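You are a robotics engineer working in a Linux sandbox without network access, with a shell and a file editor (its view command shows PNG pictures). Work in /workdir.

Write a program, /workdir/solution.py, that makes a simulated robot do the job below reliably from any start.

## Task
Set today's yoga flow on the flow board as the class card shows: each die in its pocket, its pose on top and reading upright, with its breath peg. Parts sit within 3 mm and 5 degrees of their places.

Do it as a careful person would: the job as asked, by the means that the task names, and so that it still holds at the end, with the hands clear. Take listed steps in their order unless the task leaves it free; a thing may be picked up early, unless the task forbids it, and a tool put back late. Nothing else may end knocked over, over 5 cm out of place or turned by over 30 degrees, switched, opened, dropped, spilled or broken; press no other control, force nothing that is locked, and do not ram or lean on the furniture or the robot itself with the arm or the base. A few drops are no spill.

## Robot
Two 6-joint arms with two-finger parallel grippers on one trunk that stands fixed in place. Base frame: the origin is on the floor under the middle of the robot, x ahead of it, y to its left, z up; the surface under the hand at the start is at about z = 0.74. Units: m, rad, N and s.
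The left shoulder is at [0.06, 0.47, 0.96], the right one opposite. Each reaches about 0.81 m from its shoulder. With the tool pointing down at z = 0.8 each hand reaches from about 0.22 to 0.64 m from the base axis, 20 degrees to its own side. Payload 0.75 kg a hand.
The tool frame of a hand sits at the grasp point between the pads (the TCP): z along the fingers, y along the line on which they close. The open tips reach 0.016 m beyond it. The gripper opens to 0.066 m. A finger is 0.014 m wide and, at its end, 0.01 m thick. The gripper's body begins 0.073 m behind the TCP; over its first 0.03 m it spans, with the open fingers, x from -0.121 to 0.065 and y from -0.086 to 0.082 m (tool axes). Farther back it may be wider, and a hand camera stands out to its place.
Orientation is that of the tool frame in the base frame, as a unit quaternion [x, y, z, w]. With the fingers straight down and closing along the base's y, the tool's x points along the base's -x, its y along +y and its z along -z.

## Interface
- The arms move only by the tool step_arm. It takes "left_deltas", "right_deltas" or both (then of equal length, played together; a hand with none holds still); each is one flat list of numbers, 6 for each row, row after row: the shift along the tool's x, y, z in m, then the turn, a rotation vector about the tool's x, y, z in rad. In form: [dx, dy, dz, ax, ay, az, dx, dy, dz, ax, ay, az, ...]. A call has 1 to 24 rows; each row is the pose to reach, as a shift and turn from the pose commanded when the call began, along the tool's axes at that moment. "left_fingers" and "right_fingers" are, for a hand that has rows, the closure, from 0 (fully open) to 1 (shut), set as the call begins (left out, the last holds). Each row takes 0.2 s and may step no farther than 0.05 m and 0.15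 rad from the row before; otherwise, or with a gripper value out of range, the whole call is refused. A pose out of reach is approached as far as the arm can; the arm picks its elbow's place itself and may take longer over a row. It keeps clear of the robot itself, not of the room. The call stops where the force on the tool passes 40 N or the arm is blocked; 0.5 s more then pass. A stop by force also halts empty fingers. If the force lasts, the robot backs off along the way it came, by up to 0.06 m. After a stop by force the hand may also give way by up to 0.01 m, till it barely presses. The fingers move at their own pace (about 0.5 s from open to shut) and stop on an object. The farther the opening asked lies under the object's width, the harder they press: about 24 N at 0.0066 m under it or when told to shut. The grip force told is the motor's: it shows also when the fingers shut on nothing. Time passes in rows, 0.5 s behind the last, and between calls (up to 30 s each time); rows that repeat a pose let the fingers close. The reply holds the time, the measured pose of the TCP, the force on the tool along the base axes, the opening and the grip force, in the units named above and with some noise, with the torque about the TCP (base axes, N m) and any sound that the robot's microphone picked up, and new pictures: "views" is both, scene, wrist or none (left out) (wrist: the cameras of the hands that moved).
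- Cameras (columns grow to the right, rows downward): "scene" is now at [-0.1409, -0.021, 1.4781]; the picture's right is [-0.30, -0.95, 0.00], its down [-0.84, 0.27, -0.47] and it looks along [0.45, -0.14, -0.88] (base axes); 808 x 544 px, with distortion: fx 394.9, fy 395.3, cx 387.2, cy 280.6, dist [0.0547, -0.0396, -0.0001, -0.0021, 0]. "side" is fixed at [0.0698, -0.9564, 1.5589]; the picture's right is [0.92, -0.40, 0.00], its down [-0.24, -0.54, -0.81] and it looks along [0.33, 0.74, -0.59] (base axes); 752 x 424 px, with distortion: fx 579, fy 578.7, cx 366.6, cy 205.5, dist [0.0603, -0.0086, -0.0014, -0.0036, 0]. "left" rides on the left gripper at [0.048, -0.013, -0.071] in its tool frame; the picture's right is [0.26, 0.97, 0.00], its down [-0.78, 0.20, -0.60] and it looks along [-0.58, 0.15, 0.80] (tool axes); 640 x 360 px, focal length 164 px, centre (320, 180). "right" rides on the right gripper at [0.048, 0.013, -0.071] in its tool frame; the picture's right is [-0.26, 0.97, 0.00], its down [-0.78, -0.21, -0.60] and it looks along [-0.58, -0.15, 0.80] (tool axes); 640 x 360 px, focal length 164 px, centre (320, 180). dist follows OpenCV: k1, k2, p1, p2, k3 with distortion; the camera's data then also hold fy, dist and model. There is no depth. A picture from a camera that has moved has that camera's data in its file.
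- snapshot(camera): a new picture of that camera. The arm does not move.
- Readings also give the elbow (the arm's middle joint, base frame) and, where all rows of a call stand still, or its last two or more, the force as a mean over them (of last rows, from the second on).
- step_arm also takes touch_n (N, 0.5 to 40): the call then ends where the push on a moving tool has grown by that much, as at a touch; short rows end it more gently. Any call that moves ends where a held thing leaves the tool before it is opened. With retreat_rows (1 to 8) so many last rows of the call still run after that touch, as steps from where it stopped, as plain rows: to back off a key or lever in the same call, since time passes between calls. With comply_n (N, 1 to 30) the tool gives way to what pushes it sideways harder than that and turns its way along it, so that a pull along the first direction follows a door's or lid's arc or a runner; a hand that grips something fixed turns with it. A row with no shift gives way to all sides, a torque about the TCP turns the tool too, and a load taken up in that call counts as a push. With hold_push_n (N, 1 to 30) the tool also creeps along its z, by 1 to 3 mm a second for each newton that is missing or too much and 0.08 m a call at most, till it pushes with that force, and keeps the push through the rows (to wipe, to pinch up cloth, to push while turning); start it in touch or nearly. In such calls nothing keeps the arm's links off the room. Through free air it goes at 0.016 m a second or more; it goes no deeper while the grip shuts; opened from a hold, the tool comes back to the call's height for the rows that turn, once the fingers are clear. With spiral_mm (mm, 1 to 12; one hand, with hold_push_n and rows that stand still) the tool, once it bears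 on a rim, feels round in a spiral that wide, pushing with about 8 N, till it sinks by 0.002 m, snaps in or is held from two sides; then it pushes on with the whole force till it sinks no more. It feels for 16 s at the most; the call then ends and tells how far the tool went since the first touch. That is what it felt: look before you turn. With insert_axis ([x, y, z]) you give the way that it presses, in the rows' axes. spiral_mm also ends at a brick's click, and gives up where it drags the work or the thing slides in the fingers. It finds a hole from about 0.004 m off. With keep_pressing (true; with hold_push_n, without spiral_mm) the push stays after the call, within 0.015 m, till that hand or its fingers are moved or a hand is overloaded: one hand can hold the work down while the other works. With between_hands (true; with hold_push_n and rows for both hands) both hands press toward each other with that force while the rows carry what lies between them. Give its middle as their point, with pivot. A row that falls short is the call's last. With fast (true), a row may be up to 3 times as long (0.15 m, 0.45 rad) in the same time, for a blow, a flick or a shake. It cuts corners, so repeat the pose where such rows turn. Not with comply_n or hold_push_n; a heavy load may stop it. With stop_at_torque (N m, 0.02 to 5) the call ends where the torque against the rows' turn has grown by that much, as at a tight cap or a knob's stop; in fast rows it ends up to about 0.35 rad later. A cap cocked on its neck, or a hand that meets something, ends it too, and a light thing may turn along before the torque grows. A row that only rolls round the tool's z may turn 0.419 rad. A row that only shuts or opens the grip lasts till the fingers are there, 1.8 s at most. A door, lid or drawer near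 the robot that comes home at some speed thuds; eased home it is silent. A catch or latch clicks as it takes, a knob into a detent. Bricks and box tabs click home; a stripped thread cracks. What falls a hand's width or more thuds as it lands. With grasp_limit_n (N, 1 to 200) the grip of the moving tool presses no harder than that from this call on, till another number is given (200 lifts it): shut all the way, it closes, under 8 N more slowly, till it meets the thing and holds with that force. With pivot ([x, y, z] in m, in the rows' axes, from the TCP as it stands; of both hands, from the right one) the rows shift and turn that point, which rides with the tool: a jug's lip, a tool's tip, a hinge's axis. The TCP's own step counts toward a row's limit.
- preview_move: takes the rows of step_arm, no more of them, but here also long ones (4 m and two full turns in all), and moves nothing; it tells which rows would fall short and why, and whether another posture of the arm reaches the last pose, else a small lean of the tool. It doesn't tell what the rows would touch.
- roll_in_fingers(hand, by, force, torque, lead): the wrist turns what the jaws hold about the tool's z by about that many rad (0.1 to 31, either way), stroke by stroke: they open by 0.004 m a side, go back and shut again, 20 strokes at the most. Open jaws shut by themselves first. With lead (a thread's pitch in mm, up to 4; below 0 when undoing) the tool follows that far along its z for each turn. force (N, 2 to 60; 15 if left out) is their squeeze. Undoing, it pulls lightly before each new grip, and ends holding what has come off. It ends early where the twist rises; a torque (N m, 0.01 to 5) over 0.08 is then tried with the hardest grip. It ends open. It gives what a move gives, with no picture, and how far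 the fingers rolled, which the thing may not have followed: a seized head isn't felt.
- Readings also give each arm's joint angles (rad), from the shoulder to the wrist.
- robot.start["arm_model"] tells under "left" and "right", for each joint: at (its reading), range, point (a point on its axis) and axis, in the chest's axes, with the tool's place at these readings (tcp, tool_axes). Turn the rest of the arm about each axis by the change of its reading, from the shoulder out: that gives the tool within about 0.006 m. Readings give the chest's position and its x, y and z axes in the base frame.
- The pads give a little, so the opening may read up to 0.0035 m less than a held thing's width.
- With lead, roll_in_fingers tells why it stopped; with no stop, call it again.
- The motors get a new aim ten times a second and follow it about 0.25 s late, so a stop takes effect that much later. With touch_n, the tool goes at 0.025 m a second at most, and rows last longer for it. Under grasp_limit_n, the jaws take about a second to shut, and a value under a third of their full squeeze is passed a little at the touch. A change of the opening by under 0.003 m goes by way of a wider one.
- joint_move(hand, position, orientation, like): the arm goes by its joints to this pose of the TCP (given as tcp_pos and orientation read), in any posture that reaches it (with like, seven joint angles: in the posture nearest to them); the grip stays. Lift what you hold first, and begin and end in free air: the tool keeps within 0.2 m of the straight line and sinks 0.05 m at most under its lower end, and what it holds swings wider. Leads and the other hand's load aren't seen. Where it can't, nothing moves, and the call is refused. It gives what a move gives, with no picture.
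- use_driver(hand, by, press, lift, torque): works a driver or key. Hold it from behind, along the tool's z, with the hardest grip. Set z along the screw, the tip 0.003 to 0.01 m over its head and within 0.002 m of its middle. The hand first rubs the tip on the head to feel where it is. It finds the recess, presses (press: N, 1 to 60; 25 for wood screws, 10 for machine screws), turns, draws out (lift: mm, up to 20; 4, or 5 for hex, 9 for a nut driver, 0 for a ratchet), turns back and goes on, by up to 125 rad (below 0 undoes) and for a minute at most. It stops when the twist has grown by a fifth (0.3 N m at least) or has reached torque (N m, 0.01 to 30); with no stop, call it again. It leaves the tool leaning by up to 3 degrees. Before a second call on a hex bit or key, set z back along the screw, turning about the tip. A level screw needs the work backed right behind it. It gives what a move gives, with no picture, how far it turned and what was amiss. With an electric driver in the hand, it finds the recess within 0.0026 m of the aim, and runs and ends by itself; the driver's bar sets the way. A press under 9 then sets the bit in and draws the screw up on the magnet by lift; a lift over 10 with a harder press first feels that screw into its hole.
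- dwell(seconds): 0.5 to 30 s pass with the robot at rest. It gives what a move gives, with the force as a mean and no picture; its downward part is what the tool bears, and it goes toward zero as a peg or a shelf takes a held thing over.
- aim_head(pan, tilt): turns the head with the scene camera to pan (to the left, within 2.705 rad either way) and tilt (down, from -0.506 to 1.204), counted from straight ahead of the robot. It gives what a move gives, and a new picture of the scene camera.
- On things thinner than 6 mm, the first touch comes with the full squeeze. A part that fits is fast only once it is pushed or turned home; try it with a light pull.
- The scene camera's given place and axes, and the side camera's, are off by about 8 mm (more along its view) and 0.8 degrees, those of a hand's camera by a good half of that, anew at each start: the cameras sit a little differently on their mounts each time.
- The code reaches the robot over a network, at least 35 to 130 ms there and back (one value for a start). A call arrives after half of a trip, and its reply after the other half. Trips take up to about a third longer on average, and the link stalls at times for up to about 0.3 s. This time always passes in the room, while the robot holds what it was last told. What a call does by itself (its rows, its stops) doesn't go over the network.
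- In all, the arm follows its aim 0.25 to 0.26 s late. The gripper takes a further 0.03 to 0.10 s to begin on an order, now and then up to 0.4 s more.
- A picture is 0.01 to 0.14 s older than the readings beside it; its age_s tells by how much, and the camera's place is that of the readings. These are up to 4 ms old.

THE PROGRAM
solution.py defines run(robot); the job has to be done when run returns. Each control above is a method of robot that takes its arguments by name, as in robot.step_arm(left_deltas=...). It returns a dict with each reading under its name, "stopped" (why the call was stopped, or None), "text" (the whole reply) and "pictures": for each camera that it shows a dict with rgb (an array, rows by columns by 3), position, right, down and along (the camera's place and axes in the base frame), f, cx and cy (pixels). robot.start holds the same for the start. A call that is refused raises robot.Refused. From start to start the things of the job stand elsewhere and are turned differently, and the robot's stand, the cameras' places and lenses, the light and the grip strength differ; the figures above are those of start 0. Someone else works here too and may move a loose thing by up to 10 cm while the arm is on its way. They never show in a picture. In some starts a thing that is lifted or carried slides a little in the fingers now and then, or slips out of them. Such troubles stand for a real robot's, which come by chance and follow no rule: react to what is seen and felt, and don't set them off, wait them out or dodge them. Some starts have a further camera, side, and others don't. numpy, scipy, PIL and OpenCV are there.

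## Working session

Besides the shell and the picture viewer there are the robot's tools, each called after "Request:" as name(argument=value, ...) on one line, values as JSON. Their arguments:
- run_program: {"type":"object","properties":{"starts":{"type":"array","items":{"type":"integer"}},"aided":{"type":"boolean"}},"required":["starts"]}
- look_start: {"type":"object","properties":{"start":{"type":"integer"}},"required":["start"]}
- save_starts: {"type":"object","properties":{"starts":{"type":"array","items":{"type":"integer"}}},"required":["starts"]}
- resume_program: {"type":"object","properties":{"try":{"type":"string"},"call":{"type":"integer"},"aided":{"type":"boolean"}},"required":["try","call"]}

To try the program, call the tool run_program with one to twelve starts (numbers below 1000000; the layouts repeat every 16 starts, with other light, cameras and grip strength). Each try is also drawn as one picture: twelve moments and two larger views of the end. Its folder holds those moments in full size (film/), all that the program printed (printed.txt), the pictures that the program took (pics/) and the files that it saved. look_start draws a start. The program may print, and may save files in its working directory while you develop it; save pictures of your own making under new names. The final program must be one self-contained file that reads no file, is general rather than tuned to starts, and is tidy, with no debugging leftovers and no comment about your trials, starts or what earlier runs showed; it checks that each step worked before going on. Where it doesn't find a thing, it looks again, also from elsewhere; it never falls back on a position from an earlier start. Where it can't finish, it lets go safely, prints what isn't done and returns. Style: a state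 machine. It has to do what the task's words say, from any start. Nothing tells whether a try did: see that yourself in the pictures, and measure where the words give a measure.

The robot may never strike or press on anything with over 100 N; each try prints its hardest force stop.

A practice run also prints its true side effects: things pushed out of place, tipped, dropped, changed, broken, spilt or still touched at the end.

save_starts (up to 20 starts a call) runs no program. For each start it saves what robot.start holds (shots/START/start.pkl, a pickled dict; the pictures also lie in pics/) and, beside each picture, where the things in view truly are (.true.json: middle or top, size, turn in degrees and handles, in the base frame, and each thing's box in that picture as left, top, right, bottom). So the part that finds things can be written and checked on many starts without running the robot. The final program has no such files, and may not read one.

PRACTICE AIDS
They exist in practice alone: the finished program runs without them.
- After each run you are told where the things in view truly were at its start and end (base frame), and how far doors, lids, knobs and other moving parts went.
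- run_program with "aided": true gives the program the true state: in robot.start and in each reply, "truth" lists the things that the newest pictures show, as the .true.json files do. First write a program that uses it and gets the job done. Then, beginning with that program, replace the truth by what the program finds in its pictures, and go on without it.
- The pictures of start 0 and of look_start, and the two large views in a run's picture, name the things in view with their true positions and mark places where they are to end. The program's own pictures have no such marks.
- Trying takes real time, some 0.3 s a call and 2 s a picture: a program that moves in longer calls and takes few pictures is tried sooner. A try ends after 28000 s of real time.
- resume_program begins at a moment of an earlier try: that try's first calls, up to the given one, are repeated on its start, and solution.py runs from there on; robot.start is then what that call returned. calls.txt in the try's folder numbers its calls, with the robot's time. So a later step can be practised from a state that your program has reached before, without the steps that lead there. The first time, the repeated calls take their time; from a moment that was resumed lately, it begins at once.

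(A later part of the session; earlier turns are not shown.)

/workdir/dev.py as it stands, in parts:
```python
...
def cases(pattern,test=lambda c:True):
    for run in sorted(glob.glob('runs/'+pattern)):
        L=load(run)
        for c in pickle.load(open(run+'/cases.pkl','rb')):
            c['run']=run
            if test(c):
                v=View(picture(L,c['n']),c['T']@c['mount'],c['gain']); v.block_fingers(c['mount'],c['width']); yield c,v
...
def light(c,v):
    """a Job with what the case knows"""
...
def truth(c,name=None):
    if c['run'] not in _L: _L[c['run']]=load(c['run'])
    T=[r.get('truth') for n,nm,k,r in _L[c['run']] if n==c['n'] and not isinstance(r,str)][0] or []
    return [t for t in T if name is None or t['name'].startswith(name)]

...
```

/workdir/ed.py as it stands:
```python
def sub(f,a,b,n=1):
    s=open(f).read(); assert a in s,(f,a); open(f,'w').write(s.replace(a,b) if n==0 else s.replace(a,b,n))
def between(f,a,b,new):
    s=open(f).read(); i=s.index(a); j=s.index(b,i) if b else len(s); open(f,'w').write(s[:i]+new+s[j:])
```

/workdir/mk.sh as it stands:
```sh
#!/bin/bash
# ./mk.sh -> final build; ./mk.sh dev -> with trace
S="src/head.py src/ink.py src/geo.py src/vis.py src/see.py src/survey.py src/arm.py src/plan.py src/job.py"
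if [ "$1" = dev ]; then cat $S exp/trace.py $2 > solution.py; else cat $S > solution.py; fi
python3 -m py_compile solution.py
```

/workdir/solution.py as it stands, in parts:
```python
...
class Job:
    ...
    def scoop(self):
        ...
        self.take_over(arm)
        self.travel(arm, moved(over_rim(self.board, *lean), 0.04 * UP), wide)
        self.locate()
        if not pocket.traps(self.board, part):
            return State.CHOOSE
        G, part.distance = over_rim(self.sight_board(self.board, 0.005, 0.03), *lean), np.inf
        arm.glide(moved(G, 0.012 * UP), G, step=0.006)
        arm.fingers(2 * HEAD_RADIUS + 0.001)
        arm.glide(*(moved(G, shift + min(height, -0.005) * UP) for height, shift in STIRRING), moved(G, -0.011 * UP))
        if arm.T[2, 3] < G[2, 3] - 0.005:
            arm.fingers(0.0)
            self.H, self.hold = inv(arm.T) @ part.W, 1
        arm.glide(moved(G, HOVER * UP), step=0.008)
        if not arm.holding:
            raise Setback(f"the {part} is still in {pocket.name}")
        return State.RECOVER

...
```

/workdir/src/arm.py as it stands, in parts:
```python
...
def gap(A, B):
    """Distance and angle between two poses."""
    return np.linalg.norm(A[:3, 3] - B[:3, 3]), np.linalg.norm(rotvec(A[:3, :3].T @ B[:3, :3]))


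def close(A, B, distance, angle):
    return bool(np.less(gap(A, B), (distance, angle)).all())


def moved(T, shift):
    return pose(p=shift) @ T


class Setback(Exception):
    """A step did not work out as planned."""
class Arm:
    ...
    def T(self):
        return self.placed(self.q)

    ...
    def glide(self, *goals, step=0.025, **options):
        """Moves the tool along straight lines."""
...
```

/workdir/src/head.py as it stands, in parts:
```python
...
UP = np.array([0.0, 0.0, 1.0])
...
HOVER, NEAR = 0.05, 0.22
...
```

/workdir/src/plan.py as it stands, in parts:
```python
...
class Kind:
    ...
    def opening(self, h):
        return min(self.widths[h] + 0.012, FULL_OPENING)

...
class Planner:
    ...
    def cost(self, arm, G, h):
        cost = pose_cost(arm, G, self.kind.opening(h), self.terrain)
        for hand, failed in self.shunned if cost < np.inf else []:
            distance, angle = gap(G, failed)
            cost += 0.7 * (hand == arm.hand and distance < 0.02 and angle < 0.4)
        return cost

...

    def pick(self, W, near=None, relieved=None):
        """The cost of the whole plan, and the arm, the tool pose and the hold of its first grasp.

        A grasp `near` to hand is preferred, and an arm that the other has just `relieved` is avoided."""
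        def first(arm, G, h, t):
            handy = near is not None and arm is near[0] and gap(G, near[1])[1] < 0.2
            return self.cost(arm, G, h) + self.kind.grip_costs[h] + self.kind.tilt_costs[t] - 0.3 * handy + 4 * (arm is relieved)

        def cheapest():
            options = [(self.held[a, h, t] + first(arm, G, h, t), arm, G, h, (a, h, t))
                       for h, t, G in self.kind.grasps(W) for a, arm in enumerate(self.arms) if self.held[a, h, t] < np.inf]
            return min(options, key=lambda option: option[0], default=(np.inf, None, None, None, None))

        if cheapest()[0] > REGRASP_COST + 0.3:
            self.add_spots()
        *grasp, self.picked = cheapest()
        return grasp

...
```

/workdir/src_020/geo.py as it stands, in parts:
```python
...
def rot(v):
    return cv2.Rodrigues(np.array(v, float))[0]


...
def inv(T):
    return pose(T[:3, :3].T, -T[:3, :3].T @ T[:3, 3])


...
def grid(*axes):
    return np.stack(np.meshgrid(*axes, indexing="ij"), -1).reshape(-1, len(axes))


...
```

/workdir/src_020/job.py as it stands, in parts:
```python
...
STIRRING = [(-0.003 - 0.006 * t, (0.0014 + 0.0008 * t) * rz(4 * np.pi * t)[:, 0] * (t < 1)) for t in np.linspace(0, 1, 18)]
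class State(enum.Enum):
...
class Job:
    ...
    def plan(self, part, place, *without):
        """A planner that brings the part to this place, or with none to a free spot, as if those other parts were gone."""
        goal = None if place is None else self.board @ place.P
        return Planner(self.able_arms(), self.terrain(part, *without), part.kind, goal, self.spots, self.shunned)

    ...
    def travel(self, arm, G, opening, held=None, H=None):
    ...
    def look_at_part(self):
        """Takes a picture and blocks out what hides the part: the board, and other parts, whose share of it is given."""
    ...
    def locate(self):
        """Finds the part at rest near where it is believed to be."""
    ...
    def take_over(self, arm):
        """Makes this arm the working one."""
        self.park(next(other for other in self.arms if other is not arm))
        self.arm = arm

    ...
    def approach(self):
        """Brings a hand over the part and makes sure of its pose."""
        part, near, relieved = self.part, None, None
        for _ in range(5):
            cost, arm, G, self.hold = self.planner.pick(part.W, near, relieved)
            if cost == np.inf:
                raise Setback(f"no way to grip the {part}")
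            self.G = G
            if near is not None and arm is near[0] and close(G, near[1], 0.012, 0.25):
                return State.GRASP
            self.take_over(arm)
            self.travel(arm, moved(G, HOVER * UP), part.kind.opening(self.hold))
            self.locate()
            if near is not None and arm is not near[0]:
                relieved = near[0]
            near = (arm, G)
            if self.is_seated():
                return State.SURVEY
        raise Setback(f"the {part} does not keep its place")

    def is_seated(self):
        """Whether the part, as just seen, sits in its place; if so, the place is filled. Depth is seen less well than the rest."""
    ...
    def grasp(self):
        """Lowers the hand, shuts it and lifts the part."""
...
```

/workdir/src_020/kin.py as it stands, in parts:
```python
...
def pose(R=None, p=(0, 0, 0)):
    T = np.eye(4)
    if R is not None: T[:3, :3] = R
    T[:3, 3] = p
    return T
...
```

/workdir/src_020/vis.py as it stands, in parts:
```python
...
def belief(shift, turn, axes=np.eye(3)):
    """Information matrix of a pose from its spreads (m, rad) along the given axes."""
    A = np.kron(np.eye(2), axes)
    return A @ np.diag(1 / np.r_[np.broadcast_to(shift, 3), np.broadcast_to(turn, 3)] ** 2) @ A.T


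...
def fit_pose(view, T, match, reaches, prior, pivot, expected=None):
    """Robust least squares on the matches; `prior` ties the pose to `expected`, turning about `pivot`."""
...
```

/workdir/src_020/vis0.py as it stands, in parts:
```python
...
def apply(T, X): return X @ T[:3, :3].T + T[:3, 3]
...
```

```bash
cd /workdir; cp -r src src_023; grep -B6 '!! scoop' runs/023_start133/trace.txt | cut -c1-130 | grep -v '^survey'; grep -h '^scoop' runs/023_start1{33,42,32}/trace.txt | cut -c1-80 | head -24;  grep -B8 -m1 'does not keep' runs/023_start133/trace.txt | cut -c1-130
```

```text
choose #43 t=130 ->SCOOP =========== pocket 2 blue at [ 548.6 -154.3  762.1]
    locate #46 [-0.7  0.1 -1. ] [10.  -0.7 -0. ]
    board #46 0.97/194 loc [-1.2 -0.6 -0. ] off [-14.6   5.5   8.1] [-74.   68.1 -78.8] F [-1.9, -1.3, 0.3] s0.65
      glide #47 lag [ 0.4 -0.8  0.8] z 785.2
      glide #49 lag [ 2.6 -2.  11.9] z 785.2
      glide #50 lag [-1.6 -1.1 -1.1] z 833.3
  !! scoop #50 the blue peg is still in pocket 2
--
choose #65 t=202 ->SCOOP =========== pocket 2 blue at [ 545.5 -161.7  762.5]
    locate #68 [ 0.6  0.3 -0.4] [10.   0.9 -0. ]
    board #68 0.94/173 loc [ 0.1  0.1 -0.1] off [-17.6  -6.    9.2] [-77.8  60.8 -72.1] F [-4.4, -3.3, 0.2] s0.65
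      glide #69 lag [ 0.4  0.1  1.3] z 785.6
      glide #71 lag [ 2.  -2.4 11.7] z 785.0
      glide #72 lag [-0.5 -0.9 -1.9] z 832.4
  !! scoop #72 the blue peg is still in pocket 2
--
choose #87 t=270 ->SCOOP =========== pocket 2 blue at [ 545.9 -161.1  762.4]
    locate #90 [-0.5 -1.1 -0.8] [ 9.9  1.3  0. ]
    board #90 1.00/192 loc [-0.7 -0.7 -0.1] off [-17.4  -6.9   8.8] [-78.6  58.8 -70.3] F [-1.4, -1.6, 0.5] s0.65
      glide #91 lag [-0.1  0.5  1. ] z 785.3
      glide #93 lag [ 1.9 -1.4 11.8] z 785.1
      glide #94 lag [-0.4 -0.2  0.1] z 834.4
  !! scoop #94 the blue peg is still in pocket 2
--
choose #255 t=815 ->SCOOP =========== pocket 2 orange at [ 540.7 -160.9  762. ]
    locate #258 [ 0.8 -2.4  0.8] [-10.   -0.1   0. ]
    board #258 0.99/190 loc [-0.6 -0.3  0.1] off [20.4 -5.4  9.8] [-62.6 -73.6  63. ] F [-4.1, -3.5, 1.1] s0.70
      glide #259 lag [ 0.3 -0.7  1. ] z 785.5
      glide #261 lag [ 2.3 -3.  11.8] z 785.2
      glide #262 lag [ 0.3 -1.4 -1.8] z 832.7
  !! scoop #262 the orange peg is still in pocket 2
--
choose #275 t=907 ->SCOOP =========== pocket 2 orange at [ 540.3 -160.6  762.5]
    locate #278 [ 1.8 -1.5 -1.2] [-10.   -0.1   0. ]
    board #278 0.97/187 loc [-0.5  0.1  0.1] off [20.8 -4.6  8.2] [-62.7 -73.5  63. ] F [-5.1, -3.1, -0.1] s0.70
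      glide #279 lag [-0.2  0.5  1. ] z 785.6
      glide #281 lag [ 3.4 -4.5 11.4] z 785.0
      glide #282 lag [-0.6 -1.1 -0.6] z 834.0
  !! scoop #282 the orange peg is still in pocket 2
scoop #142 t=422 ->RECOVER R(8,0)@[ 540 -158  834] w 16.6
scoop #157 t=467 ->RECOVER R(98,15)@[532 -96 835] w 24.8
scoop #190 t=580 ->RECOVER R(98,15)@[531 -96 834] w 16.5
scoop #296 t=982 ->RECOVER R(8,0)@[ 541 -157  834] w 16.6
scoop #71 t=220 ->CHOOSE L(134,0)@[ 524  178  823] w 43.6
scoop #88 t=275 ->RECOVER L(135,0)@[ 526  179  832] w 16.5
scoop #106 t=324 ->RECOVER L(-89,0)@[ 528  179  831] w 16.3
scoop #143 t=420 ->RECOVER R(0,0)@[ 530 -163  832] w 16.6
recover #159 t=470 ->SURVEY 
survey #163 t=479 ->CHOOSE gre pur red yel tea bla blu blu blu_ ora ora ora board [542.8 -54.2] 98.8 spots 9
choose #163 t=479 ->APPROACH =========== hole 1 blue at [ 465.9 -291.1  749. ]
    locate #165 [-0.5  0.2 -1.4] [ 6.1  7.9 -0. ]
    locate #168 [-2.4 -3.2  0.6] [ 6.1  7.9  0. ]
    locate #171 [ 2.6  3.  -0.5] [ 6.2  7.9 -0. ]
    locate #174 [-2.5 -2.4  0.6] [ 6.1  7.9  0. ]
    locate #177 [ 2.6  2.5 -0.4] [ 6.1  8.  -0. ]
  !! approach #177 the blue peg does not keep its place
```

```bash
cd /workdir && python3 - <<'E'
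from ed import *
sub('src/job.py','''        arm.glide(*(moved(G, shift + min(height, -0.005) * UP) for height, shift in STIRRING), moved(G, -0.011 * UP))
''','''        arm.glide(moved(G, -0.004 * UP), *(moved(G, shift + (height - 0.0015) * UP) for height, shift in STIRRING), step=0.003)
''')
between('src/plan.py','    def pick(self','        def cheapest','''    def pick(self, W, stands=()):
        """The cost of the whole plan, and the arm, the tool pose and the hold of its first grasp.

        Of the arms and poses that have stood ready for it, the last is preferred and those given up are avoided."""
        def first(arm, G, h, t):
            near = [arm is other and gap(G, stand)[1] < 0.2 for other, stand in stands]
            given_up = any(near) or any(arm is other and arm is not stands[-1][0] for other, _ in stands)
            return self.cost(arm, G, h) + self.kind.grip_costs[h] + self.kind.tilt_costs[t] + (-0.3 if any(near[-1:]) else 4 * given_up)

''')
between('src/job.py','        part, near, relieved =','            if self.is_seated():','''        part, stands = self.part, []
        for _ in range(6):
            cost, arm, G, self.hold = self.planner.pick(part.W, stands)
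            if cost == np.inf:
                raise Setback(f"no way to grip the {part}")
            self.G = G
            if stands and arm is self.arm and close(G, stands[-1][1], 0.012, 0.25):
                return State.GRASP
            self.take_over(arm)
            self.travel(arm, moved(G, HOVER * UP), part.kind.opening(self.hold))
            self.locate()
            stands.append((arm, G))
''')
E
cat > t80.py <<'E'
from dev import *
import dev
from multiprocessing import Pool
def refit2(view, T, match, prior, shakes):
    def fit_from(start): return fit_pose(view, start, match, (9, 6, 4, 3, 2, 2), prior, start[:3, 3], start)
    fit = fit_from(T); dev.LOW=dev.LOW or fit.support<.7
    if fit.support < 0.7:
        fit = max([fit] + [fit_from(pose(rot(x[3:]) @ T[:3, :3], T[:3, 3] + x[:3])) for x in shakes], key=lambda fit: fit.count)
    return fit
r1=refit
def one(pat):
    out=[]; N=0
    for c,v in cases(pat,lambda c:c['why']=='sight_held'):
        j=light(c,v); arm=j.arm; N+=1
        if j.look_at_part()>.25: continue
        slides = np.r_[grid((-0.006, 0, 0.006), [0], (-0.006, 0, 0.006), [0], (-0.3, 0, 0.3), [0]),
                       np.outer((-0.012, -0.018, -0.024), np.r_[arm.T[2, :3], 0, 0, 0])] @ np.kron(np.eye(2), arm.mount[:3, :3])
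        prior = belief((0.004, 0.0015, 0.004), (0.04, 0.08, 0.04), arm.mount[:3, :3].T); dev.LOW=False
        dev.refit=refit2; s2,T2=j.part.kind.sight(v,inv(arm.mount)@c['H'],c['colour'],prior,slides)
        if not dev.LOW: continue
        dev.refit=r1; s1,T1=j.part.kind.sight(v,inv(arm.mount)@c['H'],c['colour'],prior,slides)
        if close(T1,T2,.001,.04): continue
        t=min(truth(c,c['colour']),key=lambda t:np.linalg.norm(t['centre']-c['W'][:3,3]),default=None)
        if t is None: continue
        f=lambda T:'%s tilt %.0f'%((apply(v.T@T,np.array([0,0,-.0055*(c['kind']=='peg')]))-t['centre'])*1e3,np.degrees(np.arccos((v.T@T)[2,2])))
        out.append('%s %d %s true tilt %s | old %.2f %s | new %.2f %s'%(c['run'][-3:],c['n'],c['kind'],t['tilt'],s1,f(T1),s2,f(T2)))
    return out+['%d'%N]
with Pool(2) as p: print('\n'.join(sum(p.map(one,['020_*12?','020_*13[0-3]','020_*13[4-9]','019_*10[0-5]','019_*10[6-9]','019_*11?'],1),[])))
E
timeout 560 python3 t80.py
```

```text
128 103 peg true tilt 1 | old 0.56 [ 5.2 -0.4 -0.8] tilt 1 | new 0.62 [ 4.1 -0.5 -0.7] tilt 16
128 105 peg true tilt 0 | old 0.46 [ 5.6 -0.6 -0.7] tilt 1 | new 0.54 [ 2.7  0.2  1.1] tilt 21
128 109 peg true tilt 0 | old 0.65 [ 5.6 -1.  -2. ] tilt 1 | new 0.72 [ 3.9  0.2 -0.6] tilt 17
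128 175 peg true tilt 1 | old 0.85 [ 8.4 -1.7 -4.4] tilt 1 | new 0.87 [ 4.7  0.1 -0.4] tilt 17
128 553 die true tilt 1 | old 0.85 [ 2.5  0.7 -0. ] tilt 0 | new 0.81 [ 2.4  1.6 -0.5] tilt 1
128 576 peg true tilt 1 | old 0.85 [ 2.8 -0.9 -0.7] tilt 0 | new 0.98 [ 7.  -2.4 -5.9] tilt 16
129 55 die true tilt 15 | old 0.78 [ 1.3  0.2 -0.1] tilt 13 | new 0.79 [ 1.6  0.1 -0.2] tilt 15
129 140 peg true tilt 0 | old 0.72 [ 3.3  3.8 -1.8] tilt 1 | new 0.78 [ 6.9  2.1 -7.1] tilt 1
129 142 peg true tilt 1 | old 0.71 [ 3.9  2.8 -1.2] tilt 1 | new 0.76 [ 3.1  3.6 -0.7] tilt 16
129 323 die true tilt 14 | old 0.02 [-2.1 -0.4 24.3] tilt 1 | new 0.84 [ 0.4  2.9 -2. ] tilt 5
129 355 peg true tilt 0 | old 0.69 [ 5.9 -4.1  8.1] tilt 179 | new 0.59 [  6.5 -13.1   3.8] tilt 179
129 357 peg true tilt 75 | old 0.17 [-3.6 -7.2 -2. ] tilt 106 | new 0.33 [-0.1  0.5 -6. ] tilt 89
129 391 peg true tilt 1 | old 1.03 [-2.2  4.1 -2.9] tilt 3 | new 0.89 [-4.4  2.2 -2. ] tilt 15
129 479 peg true tilt 1 | old 1.03 [ 3.3  3.7  1.1] tilt 0 | new 0.87 [-5.8 -0.6  4.8] tilt 18
129 554 peg true tilt 3 | old 0.85 [ 3.5  5.6 -0.3] tilt 1 | new 0.70 [-2.   3.3  0.7] tilt 15
129 582 peg true tilt 90 | old 0.75 [ 1.8  4.2 -0.5] tilt 89 | new 0.69 [ 3.2  7.6 -4.7] tilt 76
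129 646 peg true tilt 1 | old 0.78 [ 3.4  4.9  1.2] tilt 1 | new 0.73 [ 2.6  4.6 -0.2] tilt 16
151
130 63 die true tilt 0 | old 0.87 [10.3  1.3 -2.8] tilt 7 | new 0.89 [13.7  2.2 -3.3] tilt 7
130 67 die true tilt 8 | old 0.88 [15.2  0.8 -1.6] tilt 1 | new 0.82 [16.2  0.6 -1.4] tilt 0
130 100 peg true tilt 1 | old 1.17 [11.1  1.8 -0.9] tilt 1 | new 1.09 [13.8  5.3 -5.7] tilt 15
130 460 peg true tilt 1 | old 0.82 [11.2 -0.2  0.1] tilt 1 | new 0.80 [ 6.9  3.2  3.4] tilt 16
130 483 peg true tilt 0 | old 1.08 [ 10.5   0.1   0.4] tilt 1 | new 0.30 [ 10.5   0.    9. ] tilt 0
132 54 die true tilt 75 | old 0.94 [ -9.5 -10.2  16.2] tilt 86 | new 0.91 [-9.4 -8.7 16.4] tilt 91
132 75 peg true tilt 1 | old 0.94 [-7.5 -9.6 -0.8] tilt 1 | new 0.20 [-8.1 -9.6  8.2] tilt 18
132 137 peg true tilt 1 | old 0.97 [ -6.  -11.5   0.1] tilt 1 | new 1.01 [ -2.8 -11.8  -3.2] tilt 17
132 349 peg true tilt 1 | old 0.92 [ -4.5 -11.3  -0.3] tilt 1 | new 0.35 [ -2.2 -13.9   4.8] tilt 1
132 444 peg true tilt 90 | old 0.50 [-4.3 -9.2 -1.5] tilt 90 | new 0.60 [-1.5 -8.5 -7.3] tilt 73
132 496 peg true tilt 1 | old 0.84 [ -6.3 -12.2  -1.9] tilt 0 | new 0.80 [-11.4  -7.2   2.2] tilt 17
133 178 peg true tilt 1 | old 0.58 [  1.7  12.3   0.4] tilt 1 | new 0.62 [ 3.  12.  -2.5] tilt 16
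133 180 peg true tilt 1 | old 0.58 [  2.3  12.6   0.5] tilt 1 | new 0.61 [  1.5  12.7   0.4] tilt 15
133 183 peg true tilt 1 | old 0.81 [ 2.7 12.9 -0.3] tilt 0 | new 0.84 [ 4.3 12.3 -2.8] tilt 1
133 216 peg true tilt 91 | old 0.79 [ 9.6  7.   1.7] tilt 91 | new 0.74 [ 9.3  9.9  2. ] tilt 88
133 563 peg true tilt 90 | old 0.70 [ 7.  14.4 -2.7] tilt 90 | new 0.66 [14.1 15.9 -5.4] tilt 92
133 583 peg true tilt 1 | old 0.81 [ 6.8 16.  -0.4] tilt 1 | new 0.32 [  7.4  16.4   5. ] tilt 18
238
134 196 peg true tilt 1 | old 0.98 [10.9 -7.4 -1.2] tilt 0 | new 0.93 [  8.6 -13.    2. ] tilt 16
134 407 die true tilt 1 | old 0.91 [ 11.3 -10.8   0.2] tilt 1 | new 0.85 [ 11.9 -12.4  -0.9] tilt 3
134 484 peg true tilt 1 | old 1.05 [11.5 -9.7 -2.9] tilt 0 | new 0.87 [14.6 -8.2 -1.8] tilt 16
134 507 peg true tilt 1 | old 0.86 [11.1 -8.2 -1. ] tilt 1 | new 0.80 [14.5 -6.8 -5.6] tilt 16
137 250 peg true tilt 2 | old 0.93 [ 9.9 -5.2 -0.8] tilt 1 | new 1.15 [ 13.7 -11.8   0.2] tilt 18
137 422 peg true tilt 1 | old 0.88 [10.2 -5.3  0.4] tilt 1 | new 0.74 [10.5 -6.3 -1. ] tilt 18
137 484 peg true tilt 179 | old 0.76 [  9.5  -4.4 -10.5] tilt 1 | new 0.75 [ 11.4  -4.3 -10.6] tilt 1
155
100 67 die true tilt 5 | old 0.00 [14.2 -4.8 24.7] tilt 90 | new 0.82 [15.3 -4.9  1.7] tilt 5
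100 247 die true tilt 90 | old 0.75 [16.3 -4.7  1.4] tilt 90 | new 0.74 [16.  -3.   0.1] tilt 88
100 286 peg true tilt 1 | old 0.05 [17.1 -5.7 38.1] tilt 0 | new 0.65 [17.7 -5.7 24. ] tilt 1
100 342 peg true tilt 0 | old 0.77 [17.7 -5.  -0.8] tilt 1 | new 0.81 [21.2 -5.6 -6.1] tilt 1
100 350 peg true tilt 0 | old 0.46 [16.9 -5.8 -1.1] tilt 3 | new 0.22 [20.6 -5.8  7.5] tilt 17
103 99 die true tilt 90 | old 0.86 [27.4 -0.3 -3.1] tilt 82 | new 0.77 [30.7  0.1 -3.8] tilt 83
103 101 die true tilt 15 | old 0.85 [ 23.    2.3   0.5] tilt 13 | new 0.86 [ 23.1   2.6   0.5] tilt 16
103 271 peg true tilt 1 | old 0.93 [ 27.    4.    0.2] tilt 0 | new 1.03 [31.7  5.3 -5.4] tilt 16
104 275 peg true tilt 1 | old 1.03 [ 0.6  5.2  1. ] tilt 1 | new 0.92 [ 4.6  7.9 -3.8] tilt 15
104 327 peg true tilt 1 | old 0.81 [ 0.6  6.2 -0.2] tilt 1 | new 0.96 [ 3.4  7.2 -4.7] tilt 17
105 116 die true tilt 67 | old 0.02 [  1.5   4.3  24.6] tilt 89 | new 0.34 [ 3.3  4.  -0.6] tilt 89
105 227 peg true tilt 89 | old 0.80 [ 8.3 -4.1  0.2] tilt 90 | new 0.70 [11.9 -6.1  6.8] tilt 90
105 230 peg true tilt 93 | old 0.79 [ 4.4 -4.8 -1.6] tilt 90 | new 0.88 [ 6.2 -5.4 -1.4] tilt 90
105 300 peg true tilt 0 | old 0.57 [ 7.6 -2.7 -1.7] tilt 0 | new 0.61 [ 6.6 -2.7 -1.5] tilt 16
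105 302 peg true tilt 0 | old 0.54 [ 7.2 -3.7 -1.8] tilt 1 | new 0.55 [ 3.2 -3.4  2.4] tilt 19
105 305 peg true tilt 1 | old 0.60 [ 8.4 -3.1 -2.2] tilt 3 | new 0.66 [ 6.9 -2.7 -0.8] tilt 16
249
106 125 peg true tilt 1 | old 0.73 [-20.7  17.3   0.1] tilt 0 | new 0.22 [-19.1  17.2   7.4] tilt 17
106 168 peg true tilt 2 | old 0.68 [-21.2  18.2  -0. ] tilt 1 | new 0.20 [-19.9  18.5   7.4] tilt 18
106 188 peg true tilt 0 | old 0.66 [-19.7  18.1   0. ] tilt 1 | new 0.24 [-21.4  18.9   9.8] tilt 18
106 258 peg true tilt 1 | old 1.06 [-18.5  17.7   0.2] tilt 1 | new 0.43 [-14.3  20.7   4. ] tilt 17
107 102 die true tilt 0 | old 0.89 [ 7.1 -3.5  0.4] tilt 1 | new 0.89 [ 9.  -2.3 -1.4] tilt 4
107 110 die true tilt 5 | old 0.90 [ 8.9 -1.  -1.3] tilt 1 | new 0.81 [13.8 -0.2 -1.3] tilt 1
107 144 peg true tilt 12 | old 0.72 [ 9.2 -3.2 -1.1] tilt 1 | new 0.66 [11.  -5.3 -4.7] tilt 17
107 148 peg true tilt 13 | old 0.70 [ 9.3 -3.7 -0.6] tilt 1 | new 0.65 [11.  -5.6 -4. ] tilt 17
107 152 peg true tilt 13 | old 0.74 [ 8.8 -2.9 -0.3] tilt 1 | new 0.64 [11.9 -7.6 -5.2] tilt 14
107 156 peg true tilt 15 | old 0.68 [ 9.1 -4.6 -1.2] tilt 1 | new 0.79 [ 6.8 -0.9  1.4] tilt 14
107 160 peg true tilt 15 | old 0.68 [ 8.7 -4.9 -1.4] tilt 1 | new 0.63 [11.1 -8.  -5.4] tilt 14
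107 164 peg true tilt 14 | old 0.69 [ 9.6 -4.8 -1.9] tilt 2 | new 0.80 [ 6.6 -0.6  0.8] tilt 14
107 209 peg true tilt 0 | old 0.94 [10.4 -1.3 -1.4] tilt 0 | new 0.85 [14.6  1.7 -6.7] tilt 16
107 231 peg true tilt 1 | old 1.02 [10.9 -1.9 -0.3] tilt 1 | new 0.93 [17.2  0.7 -3.8] tilt 1
107 295 peg true tilt 0 | old 0.75 [ 6.2 -1.6  0.8] tilt 1 | new 0.73 [10.3  0.3 -4.3] tilt 0
107 339 die true tilt 0 | old 0.84 [ 8.1 -0.5  0.5] tilt 1 | new 0.83 [ 7.6  0.5  0.1] tilt 1
109 137 die true tilt 0 | old 0.85 [26.4  8.8 -0.3] tilt 2 | new 0.84 [26.4  8.2 -0.9] tilt 1
109 139 die true tilt 0 | old 0.86 [26.1  8.4 -0.3] tilt 1 | new 0.82 [27.1  6.3 -2.1] tilt 3
109 211 peg true tilt 0 | old 0.72 [24.  10.6 -1.1] tilt 0 | new 0.81 [23.2 10.6 -1.2] tilt 17
109 213 peg true tilt 1 | old 0.72 [23.  10.7 -0.4] tilt 1 | new 0.79 [ 19.7  10.2   2.4] tilt 17
109 216 peg true tilt 1 | old 0.77 [23.6 11.6 -0.6] tilt 1 | new 0.81 [23.1 10.8 -0.9] tilt 16
109 263 peg true tilt 3 | old 1.03 [ 24.7  10.4   0.1] tilt 0 | new 1.12 [28.8  9.8 -3.6] tilt 14
109 304 peg true tilt 2 | old 0.82 [24.8 10.7 -0.2] tilt 1 | new 0.76 [ 19.9  10.2   3.9] tilt 16
109 352 peg true tilt 2 | old 0.86 [25.8  9.9 -0.5] tilt 1 | new 0.85 [ 20.7  11.4   2.2] tilt 14
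192
111 167 peg true tilt 1 | old 1.06 [10.8 16.6 -0.1] tilt 0 | new 0.34 [ 11.1  16.5   8.2] tilt 17
111 190 peg true tilt 1 | old 1.07 [ 9.  15.6 -0.9] tilt 2 | new 1.00 [11.8 18.8 -4.9] tilt 14
111 212 peg true tilt 0 | old 0.74 [ 7.3 15.6 -0.3] tilt 1 | new 0.22 [ 12.7  17.1   2.8] tilt 16
111 260 die true tilt 3 | old 0.75 [ 11.5  15.9   1.9] tilt 1 | new 0.18 [  7.7  16.4   2.4] tilt 164
116 40 peg true tilt 2 | old 0.81 [  3.  -18.4   0.5] tilt 1 | new 0.84 [ -1.8 -16.    3.8] tilt 16
116 96 peg true tilt 3 | old 1.05 [  3.1 -19.4   0.3] tilt 0 | new 1.04 [  4.4 -19.5  -0.4] tilt 1
116 321 peg true tilt 0 | old 0.92 [  5.6 -19.   -0.8] tilt 1 | new 0.92 [  4.2 -18.8  -0.3] tilt 17
116 353 peg true tilt 2 | old 0.78 [  5.2 -18.8  -1.6] tilt 2 | new 0.78 [  3.7 -19.   -0.8] tilt 18
117 119 peg true tilt 2 | old 0.89 [ 0.3  3.4 -0.3] tilt 0 | new 0.87 [ 0.6  3.9  0. ] tilt 15
117 299 peg true tilt 1 | old 0.67 [ 3.   3.3 -0.2] tilt 0 | new 0.50 [ 7.7  3.4  1.6] tilt 16
117 321 peg true tilt 1 | old 0.99 [-1.3  4.1 -0.6] tilt 0 | new 0.73 [ 2.   7.2 -5.6] tilt 16
118 225 peg true tilt 1 | old 0.82 [-5.4 -6.2 -0.1] tilt 1 | new 0.86 [ 0.8 -4.8 -7.1] tilt 15
118 247 peg true tilt 0 | old 0.96 [-2.8 -5.7 -1.2] tilt 1 | new 0.87 [-0.7 -2.7 -6. ] tilt 16
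118 269 peg true tilt 0 | old 0.94 [-4.  -6.8 -0.6] tilt 1 | new 0.36 [-3.6 -6.1  7.5] tilt 17
118 290 peg true tilt 1 | old 0.91 [-4.1 -6.2 -1.4] tilt 1 | new 0.93 [-9.8 -8.2  2.5] tilt 14
118 311 peg true tilt 1 | old 0.96 [-3.1 -4.9 -1.7] tilt 2 | new 0.68 [ 5.9 -2.6 -3.2] tilt 15
285
```

```bash
cd /workdir; ./mk.sh dev exp/drop.py
```

```text
(no output)
```

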